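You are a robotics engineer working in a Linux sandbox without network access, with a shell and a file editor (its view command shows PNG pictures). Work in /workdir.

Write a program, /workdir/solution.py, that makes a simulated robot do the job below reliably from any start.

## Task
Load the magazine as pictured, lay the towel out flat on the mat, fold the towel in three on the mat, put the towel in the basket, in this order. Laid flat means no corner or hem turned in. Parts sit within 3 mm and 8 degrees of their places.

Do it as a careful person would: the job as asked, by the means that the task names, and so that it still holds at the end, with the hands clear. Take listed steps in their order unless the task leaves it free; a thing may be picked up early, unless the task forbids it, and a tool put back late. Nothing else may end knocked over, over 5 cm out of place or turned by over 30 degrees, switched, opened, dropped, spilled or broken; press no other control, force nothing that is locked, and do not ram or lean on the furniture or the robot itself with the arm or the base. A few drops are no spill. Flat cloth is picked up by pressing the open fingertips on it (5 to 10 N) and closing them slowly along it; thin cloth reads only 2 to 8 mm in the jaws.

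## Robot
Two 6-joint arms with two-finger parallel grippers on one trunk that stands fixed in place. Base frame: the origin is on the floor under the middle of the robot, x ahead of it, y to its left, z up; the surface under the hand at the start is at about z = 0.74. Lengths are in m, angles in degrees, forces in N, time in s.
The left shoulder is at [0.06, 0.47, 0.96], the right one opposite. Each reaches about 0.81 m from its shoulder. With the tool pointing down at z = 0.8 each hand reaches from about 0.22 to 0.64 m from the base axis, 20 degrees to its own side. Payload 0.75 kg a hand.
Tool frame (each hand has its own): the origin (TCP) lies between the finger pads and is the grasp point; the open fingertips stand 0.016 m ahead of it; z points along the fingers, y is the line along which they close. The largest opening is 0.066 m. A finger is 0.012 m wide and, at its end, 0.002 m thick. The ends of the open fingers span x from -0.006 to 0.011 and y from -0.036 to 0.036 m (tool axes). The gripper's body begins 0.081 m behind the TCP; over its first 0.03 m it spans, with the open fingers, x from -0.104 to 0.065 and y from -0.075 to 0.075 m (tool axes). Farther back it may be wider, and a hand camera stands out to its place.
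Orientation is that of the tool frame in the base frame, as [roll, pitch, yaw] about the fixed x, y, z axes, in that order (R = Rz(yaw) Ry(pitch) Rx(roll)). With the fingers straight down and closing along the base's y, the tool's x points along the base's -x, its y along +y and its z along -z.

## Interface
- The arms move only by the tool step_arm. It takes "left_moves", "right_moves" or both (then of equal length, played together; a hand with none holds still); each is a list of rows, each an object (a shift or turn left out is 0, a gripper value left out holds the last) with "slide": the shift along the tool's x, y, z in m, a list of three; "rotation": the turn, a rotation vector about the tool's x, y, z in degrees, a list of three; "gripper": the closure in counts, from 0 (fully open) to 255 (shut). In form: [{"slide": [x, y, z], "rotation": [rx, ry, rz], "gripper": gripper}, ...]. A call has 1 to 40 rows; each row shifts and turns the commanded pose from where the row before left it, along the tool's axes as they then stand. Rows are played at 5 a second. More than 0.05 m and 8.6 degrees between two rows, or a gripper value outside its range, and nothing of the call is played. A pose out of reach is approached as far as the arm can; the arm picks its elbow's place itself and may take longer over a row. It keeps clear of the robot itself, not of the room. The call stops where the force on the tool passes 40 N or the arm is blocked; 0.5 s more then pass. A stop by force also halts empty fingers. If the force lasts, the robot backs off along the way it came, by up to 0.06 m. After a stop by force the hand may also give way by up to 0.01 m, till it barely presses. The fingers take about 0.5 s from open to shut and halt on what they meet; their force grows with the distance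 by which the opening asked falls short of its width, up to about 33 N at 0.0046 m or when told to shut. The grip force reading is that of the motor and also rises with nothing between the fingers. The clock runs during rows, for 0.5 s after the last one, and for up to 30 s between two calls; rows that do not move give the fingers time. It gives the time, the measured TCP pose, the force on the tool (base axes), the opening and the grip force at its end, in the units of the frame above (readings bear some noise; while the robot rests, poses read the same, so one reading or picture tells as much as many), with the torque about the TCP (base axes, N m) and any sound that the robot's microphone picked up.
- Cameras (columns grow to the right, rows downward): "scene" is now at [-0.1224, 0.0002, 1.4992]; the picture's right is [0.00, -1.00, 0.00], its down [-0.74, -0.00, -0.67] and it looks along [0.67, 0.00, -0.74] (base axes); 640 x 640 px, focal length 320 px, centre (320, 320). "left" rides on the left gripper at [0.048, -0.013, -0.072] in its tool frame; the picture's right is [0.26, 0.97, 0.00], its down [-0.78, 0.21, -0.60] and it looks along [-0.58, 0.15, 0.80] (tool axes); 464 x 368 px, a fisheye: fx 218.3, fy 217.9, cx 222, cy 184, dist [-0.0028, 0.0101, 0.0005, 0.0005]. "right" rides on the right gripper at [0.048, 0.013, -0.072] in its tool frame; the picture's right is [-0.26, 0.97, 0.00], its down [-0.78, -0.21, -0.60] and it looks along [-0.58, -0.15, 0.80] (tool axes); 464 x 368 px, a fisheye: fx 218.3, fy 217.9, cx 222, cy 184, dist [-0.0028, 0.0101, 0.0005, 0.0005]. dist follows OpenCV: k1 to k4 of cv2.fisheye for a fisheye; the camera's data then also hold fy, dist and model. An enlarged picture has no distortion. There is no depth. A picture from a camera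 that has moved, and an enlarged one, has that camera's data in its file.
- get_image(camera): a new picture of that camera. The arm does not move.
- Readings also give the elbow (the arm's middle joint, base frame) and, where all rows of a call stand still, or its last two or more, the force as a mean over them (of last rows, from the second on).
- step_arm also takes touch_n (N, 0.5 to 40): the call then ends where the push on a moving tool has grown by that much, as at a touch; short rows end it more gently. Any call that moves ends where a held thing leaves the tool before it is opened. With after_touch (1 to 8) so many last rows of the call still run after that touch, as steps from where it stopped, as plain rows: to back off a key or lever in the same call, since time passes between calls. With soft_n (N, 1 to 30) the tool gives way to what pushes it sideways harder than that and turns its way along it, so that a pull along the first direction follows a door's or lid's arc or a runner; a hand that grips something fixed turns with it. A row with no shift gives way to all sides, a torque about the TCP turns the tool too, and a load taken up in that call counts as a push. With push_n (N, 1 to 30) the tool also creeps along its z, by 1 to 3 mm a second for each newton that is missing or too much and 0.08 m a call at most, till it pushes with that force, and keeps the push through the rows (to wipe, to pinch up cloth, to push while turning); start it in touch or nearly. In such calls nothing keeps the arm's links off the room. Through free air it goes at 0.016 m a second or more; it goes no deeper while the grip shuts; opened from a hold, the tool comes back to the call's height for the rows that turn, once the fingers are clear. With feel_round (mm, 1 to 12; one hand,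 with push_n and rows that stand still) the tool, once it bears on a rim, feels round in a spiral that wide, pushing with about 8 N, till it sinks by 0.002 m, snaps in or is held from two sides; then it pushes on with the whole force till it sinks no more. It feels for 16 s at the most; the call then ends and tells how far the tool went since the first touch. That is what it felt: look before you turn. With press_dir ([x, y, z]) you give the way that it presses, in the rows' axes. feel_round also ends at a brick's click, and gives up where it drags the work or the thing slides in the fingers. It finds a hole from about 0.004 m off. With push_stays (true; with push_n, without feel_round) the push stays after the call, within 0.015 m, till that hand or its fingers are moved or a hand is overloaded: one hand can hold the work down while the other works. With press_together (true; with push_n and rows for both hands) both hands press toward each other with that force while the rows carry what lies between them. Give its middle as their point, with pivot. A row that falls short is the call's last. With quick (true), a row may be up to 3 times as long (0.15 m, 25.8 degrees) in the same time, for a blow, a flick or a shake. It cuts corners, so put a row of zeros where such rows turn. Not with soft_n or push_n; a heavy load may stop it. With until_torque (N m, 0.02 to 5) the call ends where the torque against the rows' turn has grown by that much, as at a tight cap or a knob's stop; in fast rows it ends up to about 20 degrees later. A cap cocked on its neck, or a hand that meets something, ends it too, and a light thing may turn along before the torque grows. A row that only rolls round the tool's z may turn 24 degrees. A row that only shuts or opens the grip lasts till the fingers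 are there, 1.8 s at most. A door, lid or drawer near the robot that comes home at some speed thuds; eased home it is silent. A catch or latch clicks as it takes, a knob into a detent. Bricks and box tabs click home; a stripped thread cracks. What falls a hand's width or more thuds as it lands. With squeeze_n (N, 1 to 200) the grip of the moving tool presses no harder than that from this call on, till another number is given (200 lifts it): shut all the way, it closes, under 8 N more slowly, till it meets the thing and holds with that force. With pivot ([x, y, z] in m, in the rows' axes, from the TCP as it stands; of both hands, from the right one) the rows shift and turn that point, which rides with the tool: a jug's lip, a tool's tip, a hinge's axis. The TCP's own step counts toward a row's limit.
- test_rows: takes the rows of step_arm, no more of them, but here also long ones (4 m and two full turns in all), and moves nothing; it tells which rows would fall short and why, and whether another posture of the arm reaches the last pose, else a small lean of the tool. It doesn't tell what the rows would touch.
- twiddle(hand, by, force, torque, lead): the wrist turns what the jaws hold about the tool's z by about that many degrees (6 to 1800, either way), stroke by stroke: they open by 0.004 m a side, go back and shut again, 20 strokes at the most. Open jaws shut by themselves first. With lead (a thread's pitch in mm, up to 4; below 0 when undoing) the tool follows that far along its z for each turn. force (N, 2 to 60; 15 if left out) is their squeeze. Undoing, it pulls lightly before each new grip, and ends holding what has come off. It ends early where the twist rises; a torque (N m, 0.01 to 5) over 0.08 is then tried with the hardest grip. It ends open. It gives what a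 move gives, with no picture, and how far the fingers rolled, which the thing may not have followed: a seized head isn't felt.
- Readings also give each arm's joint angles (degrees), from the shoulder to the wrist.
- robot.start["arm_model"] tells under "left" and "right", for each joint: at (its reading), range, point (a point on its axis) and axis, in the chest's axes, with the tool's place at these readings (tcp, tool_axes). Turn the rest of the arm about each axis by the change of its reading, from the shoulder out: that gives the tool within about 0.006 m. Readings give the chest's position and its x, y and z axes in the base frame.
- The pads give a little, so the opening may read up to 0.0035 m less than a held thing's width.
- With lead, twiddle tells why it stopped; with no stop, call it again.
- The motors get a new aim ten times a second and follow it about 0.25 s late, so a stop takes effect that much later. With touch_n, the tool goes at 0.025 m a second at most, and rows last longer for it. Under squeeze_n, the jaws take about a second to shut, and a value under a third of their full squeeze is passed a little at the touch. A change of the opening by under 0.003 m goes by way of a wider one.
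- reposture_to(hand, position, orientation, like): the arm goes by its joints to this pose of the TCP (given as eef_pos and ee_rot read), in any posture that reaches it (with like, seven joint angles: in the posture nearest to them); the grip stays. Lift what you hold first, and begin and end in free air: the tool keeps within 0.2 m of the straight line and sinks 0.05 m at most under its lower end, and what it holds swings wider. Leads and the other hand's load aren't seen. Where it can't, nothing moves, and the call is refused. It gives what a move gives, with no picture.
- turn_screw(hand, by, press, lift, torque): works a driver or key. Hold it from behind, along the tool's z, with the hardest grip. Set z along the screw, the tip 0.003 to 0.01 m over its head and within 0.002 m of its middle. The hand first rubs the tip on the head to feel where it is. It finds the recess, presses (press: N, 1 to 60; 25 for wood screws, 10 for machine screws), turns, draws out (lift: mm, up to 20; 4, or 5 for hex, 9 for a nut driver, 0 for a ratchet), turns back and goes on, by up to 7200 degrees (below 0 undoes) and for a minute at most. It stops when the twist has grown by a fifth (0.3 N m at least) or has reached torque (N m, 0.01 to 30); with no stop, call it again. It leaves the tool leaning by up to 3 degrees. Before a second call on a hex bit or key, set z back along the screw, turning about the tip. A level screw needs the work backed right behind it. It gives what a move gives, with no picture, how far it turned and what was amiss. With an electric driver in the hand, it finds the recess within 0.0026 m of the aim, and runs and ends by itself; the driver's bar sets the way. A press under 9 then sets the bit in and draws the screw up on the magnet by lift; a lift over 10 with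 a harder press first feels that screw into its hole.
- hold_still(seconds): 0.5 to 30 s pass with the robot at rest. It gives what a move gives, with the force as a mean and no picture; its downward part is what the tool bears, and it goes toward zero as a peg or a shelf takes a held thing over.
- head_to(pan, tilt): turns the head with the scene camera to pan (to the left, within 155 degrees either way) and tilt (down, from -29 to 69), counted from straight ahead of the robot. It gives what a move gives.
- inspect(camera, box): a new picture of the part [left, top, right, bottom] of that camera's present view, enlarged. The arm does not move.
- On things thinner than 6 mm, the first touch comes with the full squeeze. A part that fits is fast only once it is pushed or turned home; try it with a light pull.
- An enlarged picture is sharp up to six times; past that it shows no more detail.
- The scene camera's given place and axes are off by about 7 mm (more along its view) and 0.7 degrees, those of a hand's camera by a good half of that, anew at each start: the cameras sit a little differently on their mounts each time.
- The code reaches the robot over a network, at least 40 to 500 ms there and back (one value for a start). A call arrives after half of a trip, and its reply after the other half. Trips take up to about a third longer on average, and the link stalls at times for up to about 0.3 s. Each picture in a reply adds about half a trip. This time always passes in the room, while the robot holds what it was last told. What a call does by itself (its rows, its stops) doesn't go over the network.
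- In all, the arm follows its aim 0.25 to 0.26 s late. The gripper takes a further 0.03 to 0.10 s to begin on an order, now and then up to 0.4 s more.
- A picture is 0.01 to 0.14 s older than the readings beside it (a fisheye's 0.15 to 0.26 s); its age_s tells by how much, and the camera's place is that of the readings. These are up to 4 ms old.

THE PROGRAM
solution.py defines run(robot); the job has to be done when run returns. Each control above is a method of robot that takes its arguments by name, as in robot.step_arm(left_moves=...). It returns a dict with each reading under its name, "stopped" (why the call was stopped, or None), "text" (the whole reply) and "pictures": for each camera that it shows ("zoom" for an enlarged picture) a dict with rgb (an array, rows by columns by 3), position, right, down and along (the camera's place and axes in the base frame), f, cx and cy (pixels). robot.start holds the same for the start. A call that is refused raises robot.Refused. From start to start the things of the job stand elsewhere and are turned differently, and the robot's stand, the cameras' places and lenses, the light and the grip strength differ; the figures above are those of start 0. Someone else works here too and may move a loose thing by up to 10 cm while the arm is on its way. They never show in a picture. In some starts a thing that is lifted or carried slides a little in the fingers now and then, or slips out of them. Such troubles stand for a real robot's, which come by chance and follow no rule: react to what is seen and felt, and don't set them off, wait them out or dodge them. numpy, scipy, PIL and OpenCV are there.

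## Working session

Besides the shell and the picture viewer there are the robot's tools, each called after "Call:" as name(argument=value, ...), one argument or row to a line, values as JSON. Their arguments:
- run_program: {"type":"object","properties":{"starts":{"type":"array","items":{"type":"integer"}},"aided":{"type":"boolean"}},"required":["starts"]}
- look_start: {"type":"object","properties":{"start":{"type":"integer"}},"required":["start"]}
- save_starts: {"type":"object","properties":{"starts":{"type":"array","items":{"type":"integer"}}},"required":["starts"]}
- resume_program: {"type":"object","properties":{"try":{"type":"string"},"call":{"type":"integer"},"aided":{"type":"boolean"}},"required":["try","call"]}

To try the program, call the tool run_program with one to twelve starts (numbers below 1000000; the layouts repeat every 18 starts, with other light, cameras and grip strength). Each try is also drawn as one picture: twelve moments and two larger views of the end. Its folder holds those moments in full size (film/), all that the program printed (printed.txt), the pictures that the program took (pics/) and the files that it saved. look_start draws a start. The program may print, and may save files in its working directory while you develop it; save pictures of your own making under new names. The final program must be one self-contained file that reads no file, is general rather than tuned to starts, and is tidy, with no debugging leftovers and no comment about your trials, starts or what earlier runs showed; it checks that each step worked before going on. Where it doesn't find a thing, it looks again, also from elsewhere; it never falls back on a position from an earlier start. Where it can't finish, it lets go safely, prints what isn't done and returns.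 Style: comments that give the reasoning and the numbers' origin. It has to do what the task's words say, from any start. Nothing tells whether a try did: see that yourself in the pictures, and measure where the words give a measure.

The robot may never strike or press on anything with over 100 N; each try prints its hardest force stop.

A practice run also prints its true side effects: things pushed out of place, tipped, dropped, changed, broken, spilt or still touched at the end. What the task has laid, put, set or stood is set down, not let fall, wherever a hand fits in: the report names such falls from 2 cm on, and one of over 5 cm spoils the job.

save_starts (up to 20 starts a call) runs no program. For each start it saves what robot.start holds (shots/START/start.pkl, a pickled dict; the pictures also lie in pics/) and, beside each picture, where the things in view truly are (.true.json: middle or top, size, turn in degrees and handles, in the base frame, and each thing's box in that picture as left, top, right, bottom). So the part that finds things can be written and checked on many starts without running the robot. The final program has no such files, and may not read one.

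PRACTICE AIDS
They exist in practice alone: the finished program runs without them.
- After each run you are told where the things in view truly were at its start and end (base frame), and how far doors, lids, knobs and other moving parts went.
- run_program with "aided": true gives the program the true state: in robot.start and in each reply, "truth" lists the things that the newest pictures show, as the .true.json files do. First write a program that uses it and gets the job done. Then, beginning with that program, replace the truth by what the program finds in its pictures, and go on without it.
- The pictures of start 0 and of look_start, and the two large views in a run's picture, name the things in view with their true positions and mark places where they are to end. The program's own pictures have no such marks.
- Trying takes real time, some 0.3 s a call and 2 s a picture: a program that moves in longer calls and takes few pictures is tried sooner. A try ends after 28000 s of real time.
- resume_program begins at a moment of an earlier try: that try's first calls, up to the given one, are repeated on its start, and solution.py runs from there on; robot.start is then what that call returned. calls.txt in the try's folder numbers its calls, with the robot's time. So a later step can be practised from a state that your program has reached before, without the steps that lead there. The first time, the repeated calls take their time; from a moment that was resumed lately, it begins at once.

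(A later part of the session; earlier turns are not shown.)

View /workdir/m.png

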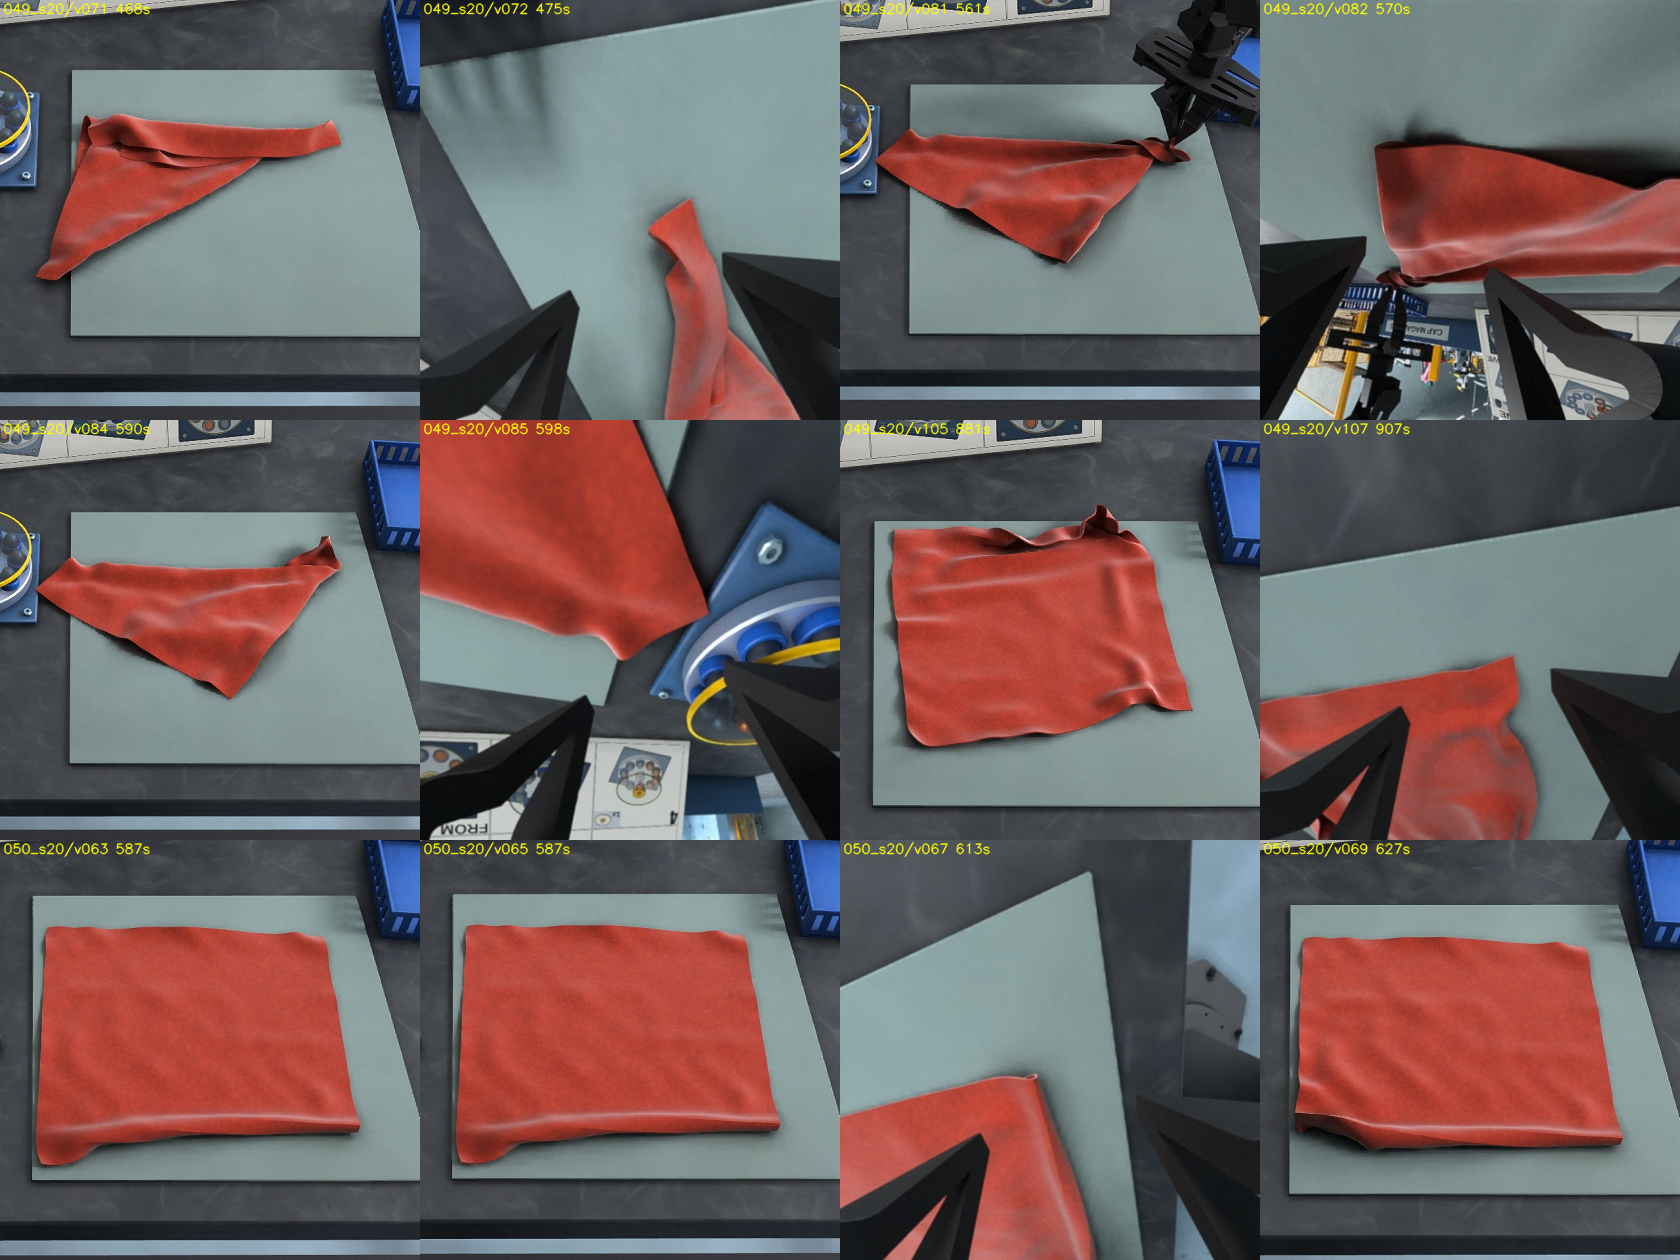

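```bash
cd /workdir && cat dev/tr_tow.py; grep -n "Trying again\|stopped\|STOP" runs/049_start20/log.txt | cut -c1-200 | head -30; cat runs/049_start20/printed.txt | cut -c1-160 | head -30
```

```text
def cs(c): return '(%d,%d) %d° %d/%d'%(*c.point[:2]*1e3,c.angle,*np.array(c.lengths)*1e3)
def _pn(s,a,r):
    return '; '.join('%s at %s close %d lean %d open %d -> %.1f slope %.1f'%(arm.name,mm(g.p[:2]),heading(g.inward),np.degrees(np.arccos(-g.R[2,2])),g.opening*1e3,arm.opening*1e3,g.slope) for arm,g in a[0].items())
trace(Hands,'pinch',_pn)
def _see(s,a,r):
    tt(); b=r.box(); return 'area %.2f box %s %s %.0f '%(r.share,mm(b.centre[:2]),mm(b.size),b.yaw)+(' | '.join(cs(c) for c in r.tips())+' short %s flat %s out %.0f'%(mm(r.apexes()[1]).round(),r.lies_flat(),s.mat.outside(r.outline).max()*1e3) if r.share>0.7 else ' | '.join(cs(c)+' d%.2f'%r.doubt(c) for c in r.corners))
trace(Hands,'see',_see)
trace(Hands,'tug',lambda s,a,r:(tt(),[[mm(p[:2]) for p in x] for x in a[0].values()],r)[1:])
trace(Hands,'press',lambda s,a,r:[(k.name[0],mm(h),mm((k.pose()[0]-k.aim()[0])[2]),k.force[2]) for k,h in r.items()])
def _peek(s): s.rig.look_at([s.left.pose()[0]+[0,0.08,0.03],s.right.pose()[0]-[0,0.08,0.36]]); tt('hanging')
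def _hang(s,a,r):
    _peek(s); return mm(r)
trace(Laundry,'hang',_hang)
def enter(cls,name):
    f=getattr(cls,name)
    def g(s,*a,**k):
        log('[%.0f #%d v%d]'%(_RIG[0].reply['time_s'],_RIG[0].robot.n,_N[0]),'STEP',name)
        if name in ('open_out','lay_again') and _RIG[0].reply['time_s']>LIMIT: raise SystemError('limit')
        try: return f(s,*a,**k)
        except Trouble as e:
            import traceback; log('TROUBLE',repr(e),[f.name for f in traceback.extract_tb(e.__traceback__)][1:]); raise
    setattr(cls,name,g)
LIMIT=1400
for n_ in ('open_out','lay_again','turn_out','iron','smooth','fold','stow'): enter(Laundry,n_)
def tt(tag=''):
    rig=_RIG[0]; c,o=towel_truth(rig) if hasattr(rig,'truth') and hasattr(rig,'tshift') else (None,None)
    if c is not None: log('[%.0f #%d v%d]'%(rig.reply['time_s'],rig.robot.n,_N[0]),tag,'truth',((c-[0,0,0.744])*1000).round().astype(int).tolist(),o)

_m0=Hands.move
def _mv(s,*a,**k):
    import sys; f=sys._getframe(1); who=f.f_code.co_name
    r=_m0(s,*a,**k)
    if who=='pinch' and 'rows' in k and any(g.step for g in f.f_locals['grips'].values()):
        log('  close',[(x.name[0],mm(x.opening),mm(x.pose()[0]-x.aim()[0]),x.force) for x in a[0]])
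    if who=='pinch' and 'rows' not in k and any(g.step for g in f.f_locals['grips'].values()): s.rig.close_up(s.right,s.right.pose()[0],0.08)
    return r
Hands.move=_mv

trace(Laundry,'is_stowed'); trace(Laundry,'is_folded')
18:  [206] {'stopped': 'stopped in row 3 (left hand): the force on the tool passed its limit at 40 N (the readings are from after the stop); the commanded pose is now the measured one', 'the left tool
26:  [251] {'stopped': 'stopped in row 3 (left hand): it sank and bears again, or is held from two sides; the commanded pose is now the measured one', 'the left tool went since the first touch': [0.00
30:  [276] {'stopped': 'stopped in row 3 (left hand): it sank and bears again, or is held from two sides; the commanded pose is now the measured one', 'the left tool went since the first touch': [-0.0
38:  [335] {'stopped': 'stopped in row 3 (left hand): the force on the tool passed its limit at 40 N (the readings are from after the stop); the commanded pose is now the measured one', 'the left tool
79:  [604] {'stopped': 'stopped in row 2 (right hand): the force on the tool passed its limit at 40 N (the readings are from after the stop); the commanded pose is now the measured one'}
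80:TROUBLE Trouble('a move was cut short (stopped in row 2 (right hand): the force on the tool passed its limit at 40 N (the readings are from after the stop); the commanded pose is now the measured o
Trying again, as the towel's corner is not where it was.
Trying again, as a joint of the left arm is at its end.
Trying again, as a move was cut short (stopped in row 2 (right hand): the force on the tool passed its limit at 40 N (the readings are from after the stop); the
Trying again, as the towel's corner is not where it was.
EXC SystemError('limit') ['attempt', 'run', 'lay_flat', 'g']
wall 2269
```

```bash
cd /workdir && sed -n 150,329p src/d_room.py; cat t42.py; cat mk.sh
```

```text
    top = plan.draw(rig.scene, CUP_FLOOR_Z)
    light, blue = np.log(blur(top[..., 0], 0.8) + 10), blueness(top)
    offsets = np.dstack(np.meshgrid(*[np.arange(-25, 26) * plan.cell] * 2))
    radius, sector = norm(offsets), np.degrees(np.arctan2(offsets[..., 1], offsets[..., 0])) // 45 % 8

    def mean(image, where):
        return cv2.filter2D(image, -1, (where / where.sum()).astype(np.float32))

    ring = (radius > 0.038) & (radius < 0.062)
    lightest = np.max([mean(light, ring & (sector == k)) for k in range(8)], axis=0)
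    score = np.minimum(mean(light, radius < 0.03) - lightest, 4 * mean(blue, radius > 0.038) + 0.2)
    steps = np.arange(-0.016, 0.0161, 0.002)
    shifts = np.array([[a, b, 0] for a in steps for b in steps])
    for _ in range(3):
        cell = cv2.minMaxLoc(score)[3]
        centre = plan.points(cell, CUP_FLOOR_Z)
        view = rig.look_over(centre, 0.09)
        # Try places and turns around the find, and refine the one with the most contrast at its edges.
        red, best = blur(view.rgb[..., 0], 2), (-np.inf,)
        for yaw in range(-18, 18, 3):
            guess = Magazine(*centre[:2], yaw)
            cups, offsets, normals = cup_edges(view, guess)
            edges = guess.cups[cups] + offsets + shifts[:, None]
            contrast = (sample(red, view.project(edges + 0.0015 * normals))
                        - sample(red, view.project(edges - 0.0015 * normals))).mean(1)
            best = max(best, (contrast.max(), *(centre + shifts[contrast.argmax()])[:2], yaw))
        magazine, share = fit_magazine(view, Magazine(*best[1:]))
        if share > 0.28:
            rims = np.array([direction(a) * 0.0105 + (CUP_RIM_Z - CUP_FLOOR_Z) * UP for a in range(0, 360, 30)])
            tint = sample(blueness(view.rgb), view.project(magazine.cups[:, None] + rims)).mean(1)
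            magazine.blue = tint > np.median(tint)
            return magazine
        cv2.circle(score, cell, 25, -9, -1)
    raise Trouble("the magazine was not found")


def best_placing(image, plan, pattern, yaws):
    """Where, and at which turn, a pattern of weights over (along, across) fits a plan best."""
    reach = int(0.24 / plan.cell)
    offsets = np.dstack(np.meshgrid(*[np.arange(-reach, reach + 1) * plan.cell] * 2))
    best = (-np.inf,)
    for yaw in yaws:
        weights = pattern(offsets @ direction(yaw)[:2], offsets @ direction(yaw + 90)[:2]).astype(np.float32)
        _, value, _, cell = cv2.minMaxLoc(cv2.filter2D(image, -1, weights / np.abs(weights).sum()))
        best = max(best, (value, yaw, cell))
    return best[0], plan.points(best[2], TABLE_Z), best[1]


def find_card(view, mat):
    """The card's foot: a long straight step from the table to white paper, beyond the mat's middle."""
    plan = Plan([mat.centre[0] + 0.25, mat.centre[1] + 0.15], 0.45, 0.003)
    light = np.log(blur(plan.draw(view, TABLE_Z).min(2), 0.7) + 10)
    light[plan.grid(0)[..., 0] < mat.centre[0] + 0.08] = np.median(light)
    _, centre, yaw = best_placing(light, plan, lambda u, v: np.sign(u) * (np.abs(u) < 0.009) * (np.abs(v) < CARD_WIDTH / 2),
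                                  np.arange(-30, 30.1, 1.5))
    return Rectangle(centre, yaw, [0, CARD_WIDTH])


def find_basket(view):
    """The blue tray on the right arm's side, as the rectangle of its rim, or None."""
    plan = Plan([0.6, -0.42], 0.42, 0.004)
    blue = blueness(view.rgb)
    # The red towel must count as no less blue than the table, or it would pass for the tray's surround.
    blue = np.maximum(blue, np.percentile(plan.draw(view, TABLE_Z, blue), 25))
    length, width = BASKET_SIZE

    def tray(u, v):
        outside = np.maximum(np.abs(u) - length / 2, np.abs(v) - width / 2)
        return 1.0 * (outside < 0) - 1.5 * (outside > 0.015) * (outside < 0.05)

    value, centre, yaw = best_placing(plan.draw(view, BASKET_RIM_Z - 0.02, blue), plan, tray, range(-180, 0, 4))
    if value < 0.04:
        return None
    rough = Rectangle(centre, yaw, BASKET_SIZE)
    everywhere = np.dstack(np.meshgrid(*map(np.arange, view.rgb.shape[1::-1])))
    near = rough.outside(view.on_plane(everywhere, BASKET_RIM_Z - 0.02)) < 0.035
    inside, around = np.median(blue[near]), np.percentile(blue[near], 10)
    mask = cv2.morphologyEx((near & (blue > (inside + around) / 2)).astype(np.uint8), cv2.MORPH_CLOSE, disc(3))
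    seen = outlines(mask)[0]
    # The box and the blue patch must reach equally far in every direction of the picture.
    ways = np.array([direction(a)[:2] for a in range(0, 360, 5)]).T

    def misses(x):
        corners = Rectangle([x[0], x[1], TABLE_Z], x[2], BASKET_SIZE).corners()
        box = view.project(np.vstack([corners, corners + (BASKET_RIM_Z - TABLE_Z) * UP]))
        return robust(((box @ ways).max(0) - (seen @ ways).max(0)) / 2)

    x = least_squares(misses, [*centre[:2], yaw], x_scale=[0.01, 0.01, 2]).x
    return Rectangle([x[0], x[1], TABLE_Z], x[2], BASKET_SIZE)


class Room:
    """What stands on the table."""

    def __init__(self, rig, mat):
        self.mat = mat
        self.card = find_card(rig.scene, mat)
        self.magazine = find_magazine(rig)
        self.basket = find_basket(rig.scene)
        self.posts = []             # loose round things as (middle, radius, height of the top, its edge's rounding)

    def gap(self, points, skip=None):
        """The least distance of any of the points from a thing, below 0 inside one.
        A loose thing that stands at `skip` is left out."""
        z, centre = points[:, 2], self.magazine.centre
        behind, along = self.card.local(points).T
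        gaps = [np.max([(z - TABLE_Z) * np.sin(CARD_LEAN) - behind * np.cos(CARD_LEAN),
                        np.abs(along) - CARD_WIDTH / 2, z - TABLE_Z - CARD_HEIGHT], axis=0),
                np.maximum(Rectangle(centre, self.magazine.yaw, [PLATE_SIDE] * 2).outside(points), z - PLATE_Z),
                np.maximum(points[:, 0] - TRUNK_X, z - TRUNK_Z)]
        if self.basket is not None:
            gaps.append(np.maximum(np.abs(self.basket.outside(points) + 0.003) - 0.003, z - BASKET_RIM_Z))
        posts = [post for post in self.posts if skip is None or norm((post[0] - skip)[:2]) > 0.01]
        posts += [(centre, 0.062, CUP_FLOOR_Z, 0), (centre, 0.011, POST_Z, 0), (centre, 0.005, PIN_Z, 0.002)]
        for middle, radius, top, rounding in posts:
            beyond = np.array([norm((points - middle)[:, :2]) - radius, z - top]) + rounding
            gaps.append(norm(np.maximum(beyond, 0), 0) + np.minimum(beyond.max(0), 0) - rounding)
        return np.min(gaps)

    def clearance(self, p, R, opening, skip=None):
        """How far a hand at this pose stays from everything. The body, whose place is
        known less well than the fingers', counts as 4 mm larger."""
        body = p + HAND_BODY @ R.T
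        return min(self.gap(p + finger_points(opening) @ R.T, skip),
                   self.gap(body) - 0.004, body[:, 2].min() - MAT_Z - 0.004)

    def passable(self, arm, joints, poses, opening, skip=None, margin=0.002):
        """Whether an arm can go from these joints along straight lines through the poses."""
        try:
            for p, R in poses:
                p0, R0 = arm.pose_of(joints)
                spin = turn_vector(R0.T @ R)
                count = int(max(norm(p - p0) / 0.03, norm(spin) / 0.25)) + 1
                for share in np.arange(1, count + 1) / count:
                    pose = p0 + share * (p - p0), R0 @ turn(share * spin)
                    joints, before = arm.solve(*pose, joints), joints
                    if np.abs(joints - before).max() > 1 or self.clearance(*pose, opening, skip) < margin:
                        return False
        except OutOfReach:
            return False
        return True


def travel(rig, room, arm, p, R, opening, lowest=TABLE_Z + 0.085):
    """Take an empty hand up, across and down to a pose, as low as the things in its way allow."""
    def go(pose, **options):
        reason = rig.move({arm: [pose]}, persist=True, **options)
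        if reason:
            raise Trouble("a move was cut short (%s)" % reason)

    (p0, R0), other = arm.aim(), arm_shape(rig.other(arm), rig.other(arm).goal)
    if norm(p - p0) < 0.03 and norm(turn_vector(R0.T @ R)) < 0.1:
        return go((p, R), speed=0.1, opening=opening)
    for z in lowest + np.array([0, 0.05, 0.11, 0.18]):
        # Away from the table the fingers stand as the arm reaches best.
        up, over = at_height(p0, max(z, p0[2])), at_height(p, max(z, p[2]))
        ends = [(up, arm.leaned_out(up, R0)), (over, arm.leaned_out(over, R))]
        if any(end[1] is None for end in ends):
            continue
        # The joints turn evenly between the two, into the posture that leads down to the pose.
        try:
            start, end = arm.solve(*ends[0], arm.goal), rig.leg(arm, arm.solve(p, R), ends[1], 8, False)[-1]
        except OutOfReach:
            continue
        if all(room.clearance(*arm.pose_of(joints), MAX_OPENING) > 0.005 and apart(arm_shape(arm, joints), other) > 0.012
               for joints in np.linspace(start, end, 20)[1:]):
            if up[2] > p0[2] + 0.001:
                go((*ends[0], arm.goal), speed=0.15, swing=np.abs(start - arm.goal).max() > 1)
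            go((*ends[1], end), speed=0.25, swing=True, opening=opening)
            if np.abs(arm.goal - end).max() > np.radians(15):
                rig.anchor(arm, end)
            return go((p, R), speed=0.12, rest=1) if over[2] > p[2] + 0.001 else None
    raise Trouble("the %s hand has no free way" % arm.name)


def withdraw(rig, room, *arms):
    """Take empty hands out of the head's view. The farther one goes first, as the other swings out past it."""
    for arm in sorted(arms, key=lambda arm: -arm.aim()[0][0]):
        if norm(arm.aim()[0] - parked(arm)[0]) > 0.01:
            travel(rig, room, arm, *parked(arm), MAX_OPENING)
from mock import *
run='049_start22'; arms,mat,room=offline(run); print(room.basket.centre,room.basket.yaw,mat.centre,arms[1].shift,np.degrees(arms[1].offsets))
rig,H,g=make(4); rig.left,rig.right=rig.arms=tuple(arms); room.posts=[]; rig.room=room; H=Laundry(rig,room)
for a in arms: a.goal=a.solve(*parked(a)); a.joints=a.goal-a.offsets
p0=rig.play
def play(steps,persist=False):
    import sys
    if sys._getframe(3).f_code.co_name=='stow':
        print('--')
        for k,st in enumerate(steps):
            j=st[rig.right][0]; c=rig.right.command_for(j,np.zeros(6))[0]
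            if k%2==0: print(k,np.degrees(j).round(),rig.right.pose_of(j)[0].round(3))
    p0(steps,persist); rig.right.joints=rig.right.joints-rig.right.offsets
rig.play=play
rig.poly=rect([.423,.015],3,[.105,.3]); cl=H.see(); H.check_unmoved=lambda c:None; rig.poly=rect([5,5],3,[.105,.3]); H.pinch=lambda g,f:(rig.go(rig.right,*raised(g[rig.right].pose(0),0.02)),H.grips.update(g),1); H.holds=lambda a:True
H.stow(cl); print(np.degrees(arms[1].limits))
#!/bin/bash
cd /workdir; (python3 mock.py 0,1,2,3,4,5,6,7,8 > o1.txt 2>&1 & python3 mock.py 9,10,11,12,13,14,15,16,17 > o2.txt 2>&1; wait); cat o1.txt o2.txt | cut -c1-${1:-420}
```

```bash
cd /workdir && sed -n 10,45p runs/049_start20/log.txt | cut -c1-330; sed -n 60,82p runs/049_start20/log.txt | cut -c1-260; cat mock.py
```

```text
[141 #96 v32] move True
[150 #105 v34] pick ('plain', array([0.41  , 0.1849, 0.74  ]), -30, 0, array([-0.8, -0.1,  9.3]), 0.0148)
[156 #110 v35] insert (np.True_, array([-1. ,  0.9,  0. ]), array([-0.3, -0. ,  0.3]))
[159 #112 v35] move True
[169 #121 v37] pick ('plain', array([0.3616, 0.3448, 0.74  ]), -30, 0, array([-1. ,  0.5, 10.9]), 0.0148)
[175 #126 v38] insert (np.True_, array([-1.1,  0.5,  0. ]), array([-0.2,  0.1,  1.4]))
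[178 #128 v38] move True
[187 #137 v40] pick ('coated', array([0.6344, 0.1947, 0.74  ]), 0, 16, array([ 2.3, -0. , 10.8]), 0.0145)
  [206] {'stopped': 'stopped in row 3 (left hand): the force on the tool passed its limit at 40 N (the readings are from after the stop); the commanded pose is now the measured one', 'the left tool went since the first touch': [0.0002, 0.0001, 0.0025]}
[207 #144 v41] insert (np.False_, array([-0. ,  0.7,  0. ]), array([ 1.9, -1.4,  4.5]))
[212 #149 v42] insert (np.True_, array([-0.7,  0.4,  0. ]), array([ 1.1, -0.4,  0.4]))
[214 #151 v42] move True
[223 #160 v44] pick ('coated', array([0.4619, 0.0434, 0.74  ]), -45, 16, array([ 1.5,  0.4, 10.4]), 0.0148)
[229 #165 v45] insert (np.True_, array([-0.2,  0.2,  0. ]), array([ 0.6, -1.1,  1.9]))
[231 #167 v45] move True
[241 #176 v47] pick ('coated', array([0.3291, 0.0613, 0.74  ]), -60, 12, array([ 1.4,  0.6, 10.8]), 0.0148)
  [251] {'stopped': 'stopped in row 3 (left hand): it sank and bears again, or is held from two sides; the commanded pose is now the measured one', 'the left tool went since the first touch': [0.0005, 0.0, -0.0055]}
[252 #183 v48] insert (np.True_, array([-0.4, -0.1,  0. ]), array([ 2.5, -2.1,  1.1]))
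[254 #185 v48] move True
[266 #196 v50] pick ('coated', array([0.3631, 0.1609, 0.74  ]), -45, 4, array([-2.2,  0.7, 10.2]), 0.0148)
  [276] {'stopped': 'stopped in row 3 (left hand): it sank and bears again, or is held from two sides; the commanded pose is now the measured one', 'the left tool went since the first touch': [-0.0004, 0.0001, -0.0059]}
[276 #203 v51] insert (np.True_, array([-0.4,  0.1,  0. ]), array([ 0.8, -0.3,  0.9]))
[279 #205 v51] move True
[289 #214 v53] pick ('coated', array([0.3171, 0.1567, 0.74  ]), -45, 0, array([-0.6,  0.4,  9.9]), 0.0148)
[295 #219 v54] insert (np.True_, array([-0.5,  0.3,  0. ]), array([-0.1,  0.5,  0.5]))
[298 #221 v54] move True
[304 #224 v55] survey ([], [0, 1, 2, 3, 4, 5, 6, 7, 8, 9], array([0.5896, 0.3112, 0.74  ]))
[316 #232 v57] pick ('cover', array([0.5887, 0.3124, 0.74  ]), -15, 4, array([-0.5,  0.3,  9.4]), 0.0328)
  [335] {'stopped': 'stopped in row 3 (left hand): the force on the tool passed its limit at 40 N (the readings are from after the stop); the commanded pose is now the measured one', 'the left tool went since the first touch': [0.0015, -0.0009, -0.0042]}
[336 #238 v57] insert (np.True_, array([-0.5,  0.3,  0. ]), array([ 1.8, -1.2, -0.7]))
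[338 #240 v57] move True
[344 #245 v60]  truth [[461, -538, -3], [407, -653, -2], [375, -672, 24], [375, -489, -3]] 0.34
[344 #245 v60] see area 0.35 box [ 382.1 -562.6] [165.3 224.8] 34 (389,-692) 66° 84/46 d0.22 | (299,-483) 130° 59/61 d1.04 | (385,-441) 113° 48/78 d1.17 | (481,-629) 47° 35/33 d1.67 | (453,-644) 171° 53/4 d1.84
[344 #245 v60] STEP open_out
[354 #253 v61] press [('r', np.float64(-4.4), np.float64(5.3), np.float64(16.3))]
[361 #257 v61] pinch right at [ 378.4 -634.6] close 69 lean 4 open 48 -> 2.3 slope 0.9
[468 #314 v71] STEP open_out
TROUBLE Trouble("the towel's corner is not where it was") ['open_out', 'hold_true_corner', 'take']
[484 #323 v74]  truth [[374, 38, 7], [531, -49, 6], [553, -294, 1], [542, -21, 6]] 0.36
[484 #323 v74] see area 0.36 box [538.4 -92.2] [176.  388.2] 30 (552,-292) 99° 76/34 d0.10 | (376,38) 49° 33/28 d0.65 | (592,-10) 93° 28/126 d0.75 | (586,-287) 74° 37/39 d0.16
[484 #323 v74] STEP open_out
[496 #331 v75] press [('r', np.float64(-8.1), np.float64(9.7), np.float64(16.9))]
[503 #335 v75] pinch right at [ 556.6 -254.9] close 108 lean 4 open 48 -> 2.9 slope 1.5
[515 #340 v77]  truth [[339, -85, 14], [441, -173, 6], [405, -421, -3], [451, -177, 7]] 0.34
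[515 #340 v77] see area 0.34 box [ 451.3 -245.2] [163.  352.3] 11 (402,-417) 20° 4/41 d1.86 | (416,-395) 93° 28/4 d0.86 | (344,-86) 51° 4/60 d0.84 | (523,-191) 100° 236/201 d0.52 | (454,-411) 164° 4/234 d1.55 | (446,-425) 137° 49/4 d1.50
[529 #348 v78] press [('l', np.float64(-10.7), np.float64(12.7), np.float64(12.5))]
[536 #352 v78] pinch left at [ 377.1 -140.4] close 14 lean 36 open 48 -> 3.2 slope 0.2
[543 #358 v79] hanging truth [[411, 42, 320], [461, -129, 176], [375, -318, 318], [460, -155, 142]] 0.19
[543 #357 v78] hang 311.9
[561 #367 v81]  truth [[539, 46, 5], [461, -141, 16], [527, -317, 21], [408, -148, 1]] 0.41
[561 #367 v81] see area 0.43 box [ 492.2 -137.3] [187.7 369.8] -2 (545,-323) 55° 37/28 d1.34 | (397,-162) 97° 73/107 d0.44 | (540,45) 93° 68/64 d0.14 | (591,7) 90° 28/66 d0.27 | (578,-284) 175° 4/52 d2.10 | (579,-316) 70° 4/16 d1.27
TROUBLE OutOfReach('a joint of the left arm is at its end') ['open_out', 'take', 'g', 'pinch', 'level', 'g', 'press', '_mv', 'move', 'move', 'leg', 'solve']
[590 #382 v84]  truth [[538, 45, 5], [459, -143, 16], [612, -297, 16], [410, -145, 1]] 0.44
[590 #382 v84] see area 0.45 box [ 570.4 -143.8] [294.5 262.3] -39 (577,-315) 124° 55/52 d1.27 | (388,-164) 83° 38/213 d0.19 | (540,45) 92° 69/66 d0.09 | (590,6) 91° 28/67 d0.23 | (626,-308) 41° 58/33 d1.18
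[590 #382 v84] STEP open_out
  [604] {'stopped': 'stopped in row 2 (right hand): the force on the tool passed its limit at 40 N (the readings are from after the stop); the commanded pose is now the measured one'}
TROUBLE Trouble('a move was cut short (stopped in row 2 (right hand): the force on the tool passed its limit at 40 N (the readings are from after the stop); the commanded pose is now the measured one)') ['open_out', 'hold_true_corner', 'take', 'g', 'pinch', 'l
[615 #397 v87]  truth [[540, 41, -3], [461, -141, 17], [612, -300, 7], [410, -145, 1]] 0.45
[615 #397 v87] see area 0.45 box [ 568.9 -142.5] [278.3 278.7] -34 (581,-316) 118° 60/42 d1.31 | (390,-164) 87° 40/104 d0.24 | (534,41) 97° 65/63 d0.15 | (588,10) 109° 36/64 d0.31 | (626,-306) 62° 40/84 d0.88
import sys,traceback,time
from dv import *
import lib; lib.log=lib.tt=lambda *a:None
class MRig(Rig):
    def __init__(s,k):
        st=pickle.load(open('shots/%d/start.pkl'%k,'rb'))
        class R0: start=st
        Rig.__init__(s,R0); s.head=View(st['pictures']['scene']); s.scene=s.head; s.poly=None; s.t=0; s.minclear=9; s.notes=[]
        for a in s.arms: a.goal=a.solve(*parked(a)); a.joints=a.goal.copy()
    def play(s,steps,persist=False):
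        for st in steps:
            for a,(j,o) in st.items():
                p,R=a.pose_of(j)
                if abs(j[4])<np.radians(5) and np.abs(j-a.goal)[3]>0.08: s.notes.append('sing '+a.name[0]+' '+'/'.join([f.name for f in traceback.extract_stack()][-6:-3]))
                a.goal=j; a.joints=j.copy()
                if o is not None: a.opening=max(o,0.002)
                low=0.006*abs(R[2,0])+(a.opening/2)*abs(R[2,1])
                if p[2]-low<MAT_Z+0.0035:
                    try: a.joints=a.solve(at_height(p,MAT_Z+0.0035+low),R,j)
                    except OutOfReach: pass
                c=s.room.clearance(*a.pose(),a.opening)
                if c<-0.002: s.notes.append('hit %s %s %.0f'%(a.name[0],'/'.join([f.name for f in traceback.extract_stack()][-6:-3]),c*1e3//5*5))
            d=apart(arm_shape(s.left,s.left.goal)[::2],arm_shape(s.right,s.right.goal)[::2])
            if d<0.008: s.notes.append('hands '+[f.name for f in traceback.extract_stack()][-4])
        s.t+=len(steps)*0.2+0.8
    def render(s,v):
        v.rgb=np.full((640,640,3),120,np.uint8); P=np.array(s.poly); P=np.vstack([np.linspace(a,b,20) for a,b in zip(P,np.roll(P,-1,0))])
        cv2.fillPoly(v.rgb,[(v.project(P)*16).astype(np.int32)],(200,60,50),cv2.LINE_AA,4); return v
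    def look(s,arm=None): import copy; s.scene=s.render(copy.copy(s.head)); return s.scene
    def above(s,c,half):
        return s.render(View(dict(rgb=np.zeros((2,2,3)),position=at_height(c,MAT_Z+1),right=[0,-1,0],down=[-1,0,0],along=[0,0,-1],f=300/half,cx=320,cy=320)))
    def look_over(s,c,half): return s.above(c,half)
    def look_at(s,p): return None
    def close_up(s,arm,p,r): return s.above(p,r)
def make(k):
    T=start_truth(k); g=lambda n:[t for t in T if t['name']==n]
    mat=Rectangle(g('mat')[0]['top'],0,[.36,.36]); room=Room.__new__(Room); room.mat=mat; room.posts=[]
    rig=MRig(k); room.card=Rectangle(mat.centre+[0.21,0.15,0],0,[0,0.42]); room.magazine=Magazine(mat.centre[0]+0.07,mat.centre[1]+0.288,0); b=g('basket')[0]; room.basket=Rectangle(at_height(b.get('top',b.get('centre')),TABLE_Z),b['turn'] if 'turn' in b else b['yaw'],BASKET_SIZE)
    room.posts=[(room.magazine.centre,0.062,TABLE_Z+0.05,0)]
    rig.room=room; return rig,Laundry(rig,room),g
def rect(c,yaw,size): return Rectangle(at_height(c,CLOTH_Z),yaw,size).corners()
def step(rig,H,name,f):
    t=rig.t; c=time.time()
    try: f()
    except Trouble as e:
        rig.notes.append('%s: %s %s'%(name,e,[f.name for f in traceback.extract_tb(e.__traceback__)][2:5])); H.give_up_hold()
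    return '%s %.0f/%.0f'%(name,rig.t-t,time.time()-c)
if __name__=='__main__':
  for k in map(int,sys.argv[1].split(',')):
    rig,H,g=make(k); out=[]; tw=np.array(np.mean(g('towel')[0]['own_corners'],0)); rng=np.random.default_rng(k)
    rig.poly=rect(tw,rng.uniform(0,90),[.17,.17]); t0,l0=H.trail,H.lay; n=[0]
    def trail(i):
        t0(i); A=at_height(H.right.aim()[0],CLOTH_Z); d=direction(90+rng.uniform(0,20)); e=np.cross(UP,d); rig.poly=[A-0.02*d,A+0.26*d+0.09*e,A+0.35*d,A+0.26*d-0.09*e]
    def lay_away(*a):
        l0(*a); A,Q=[at_height(x.aim()[0],CLOTH_Z) for x in (H.right,H.left)]; n[0]+=1
        if n[0]==1: rig.poly=[A,Q,(A+Q)/2-[0.225,0,0]]
        else: rig.poly=rect((A+Q)/2-[0.112,0,0],rng.uniform(-5,5),[.272,.296])
    H.trail,H.lay=trail,lay_away
    out.append(step(rig,H,'open',lambda:H.open_out(H.see())))
    out.append(step(rig,H,'place',lambda:H.lay_again(H.near_corners(H.see()))) if n[0]==2 else '')
    out.append(step(rig,H,'wipe',lambda:H.turn_out(H.see(),[])))
    for done in ([0,-.06,.06,-.12,.09],[0,-.06,.06,.12,-.09]):
        rig.poly=rect(H.place.point([-0.012,0]),1,[.272,.296]); out.append(step(rig,H,'t',lambda:H.turn_out(H.see(),list(done)) or rig.notes.append('no turn %s'%done[3])))
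    for c in range(4):
        P=list(rect(H.place.centre,1,[.296,.296])); P[c:c+1]=[P[c]+0.02*unit(P[c-1]-P[c]),P[c]+0.02*unit(P[(c+1)%4]-P[c])]; rig.poly=P
        out.append(step(rig,H,'i',lambda:H.iron(H.see(),[]) or rig.notes.append('no iron %d'%c)))
    rig.poly=rect(H.place.centre,1,[.296,.275]); out.append(step(rig,H,'smooth',lambda:H.smooth(H.see(),[]) or rig.notes.append('no smooth')))
    rig.poly=rect(H.place.centre,1,[.275,.296]); out.append(step(rig,H,'smooth',lambda:H.smooth(H.see(),[]) or rig.notes.append('no smooth')))
    rig.poly=rect(H.place.centre,1,[.296,.296]); out.append(step(rig,H,'fold',lambda:H.fold(H.see())))
    rig.poly=rect(H.place.point([-0.095,0]),1,[.115,.296]); cl=H.see(); p0=H.pinch
    def pinch(*a):
        r=p0(*a); rig.poly=rect(H.place.point([-0.095,0.1]),1,[.115,.1]); return r
    H.pinch=pinch; out.append(step(rig,H,'stow',lambda:H.stow(cl)))
    print(k,H.mat.centre[:2],H.mat.local(H.place.centre),' '.join(out),sorted(set(rig.notes)),flush=True)
```

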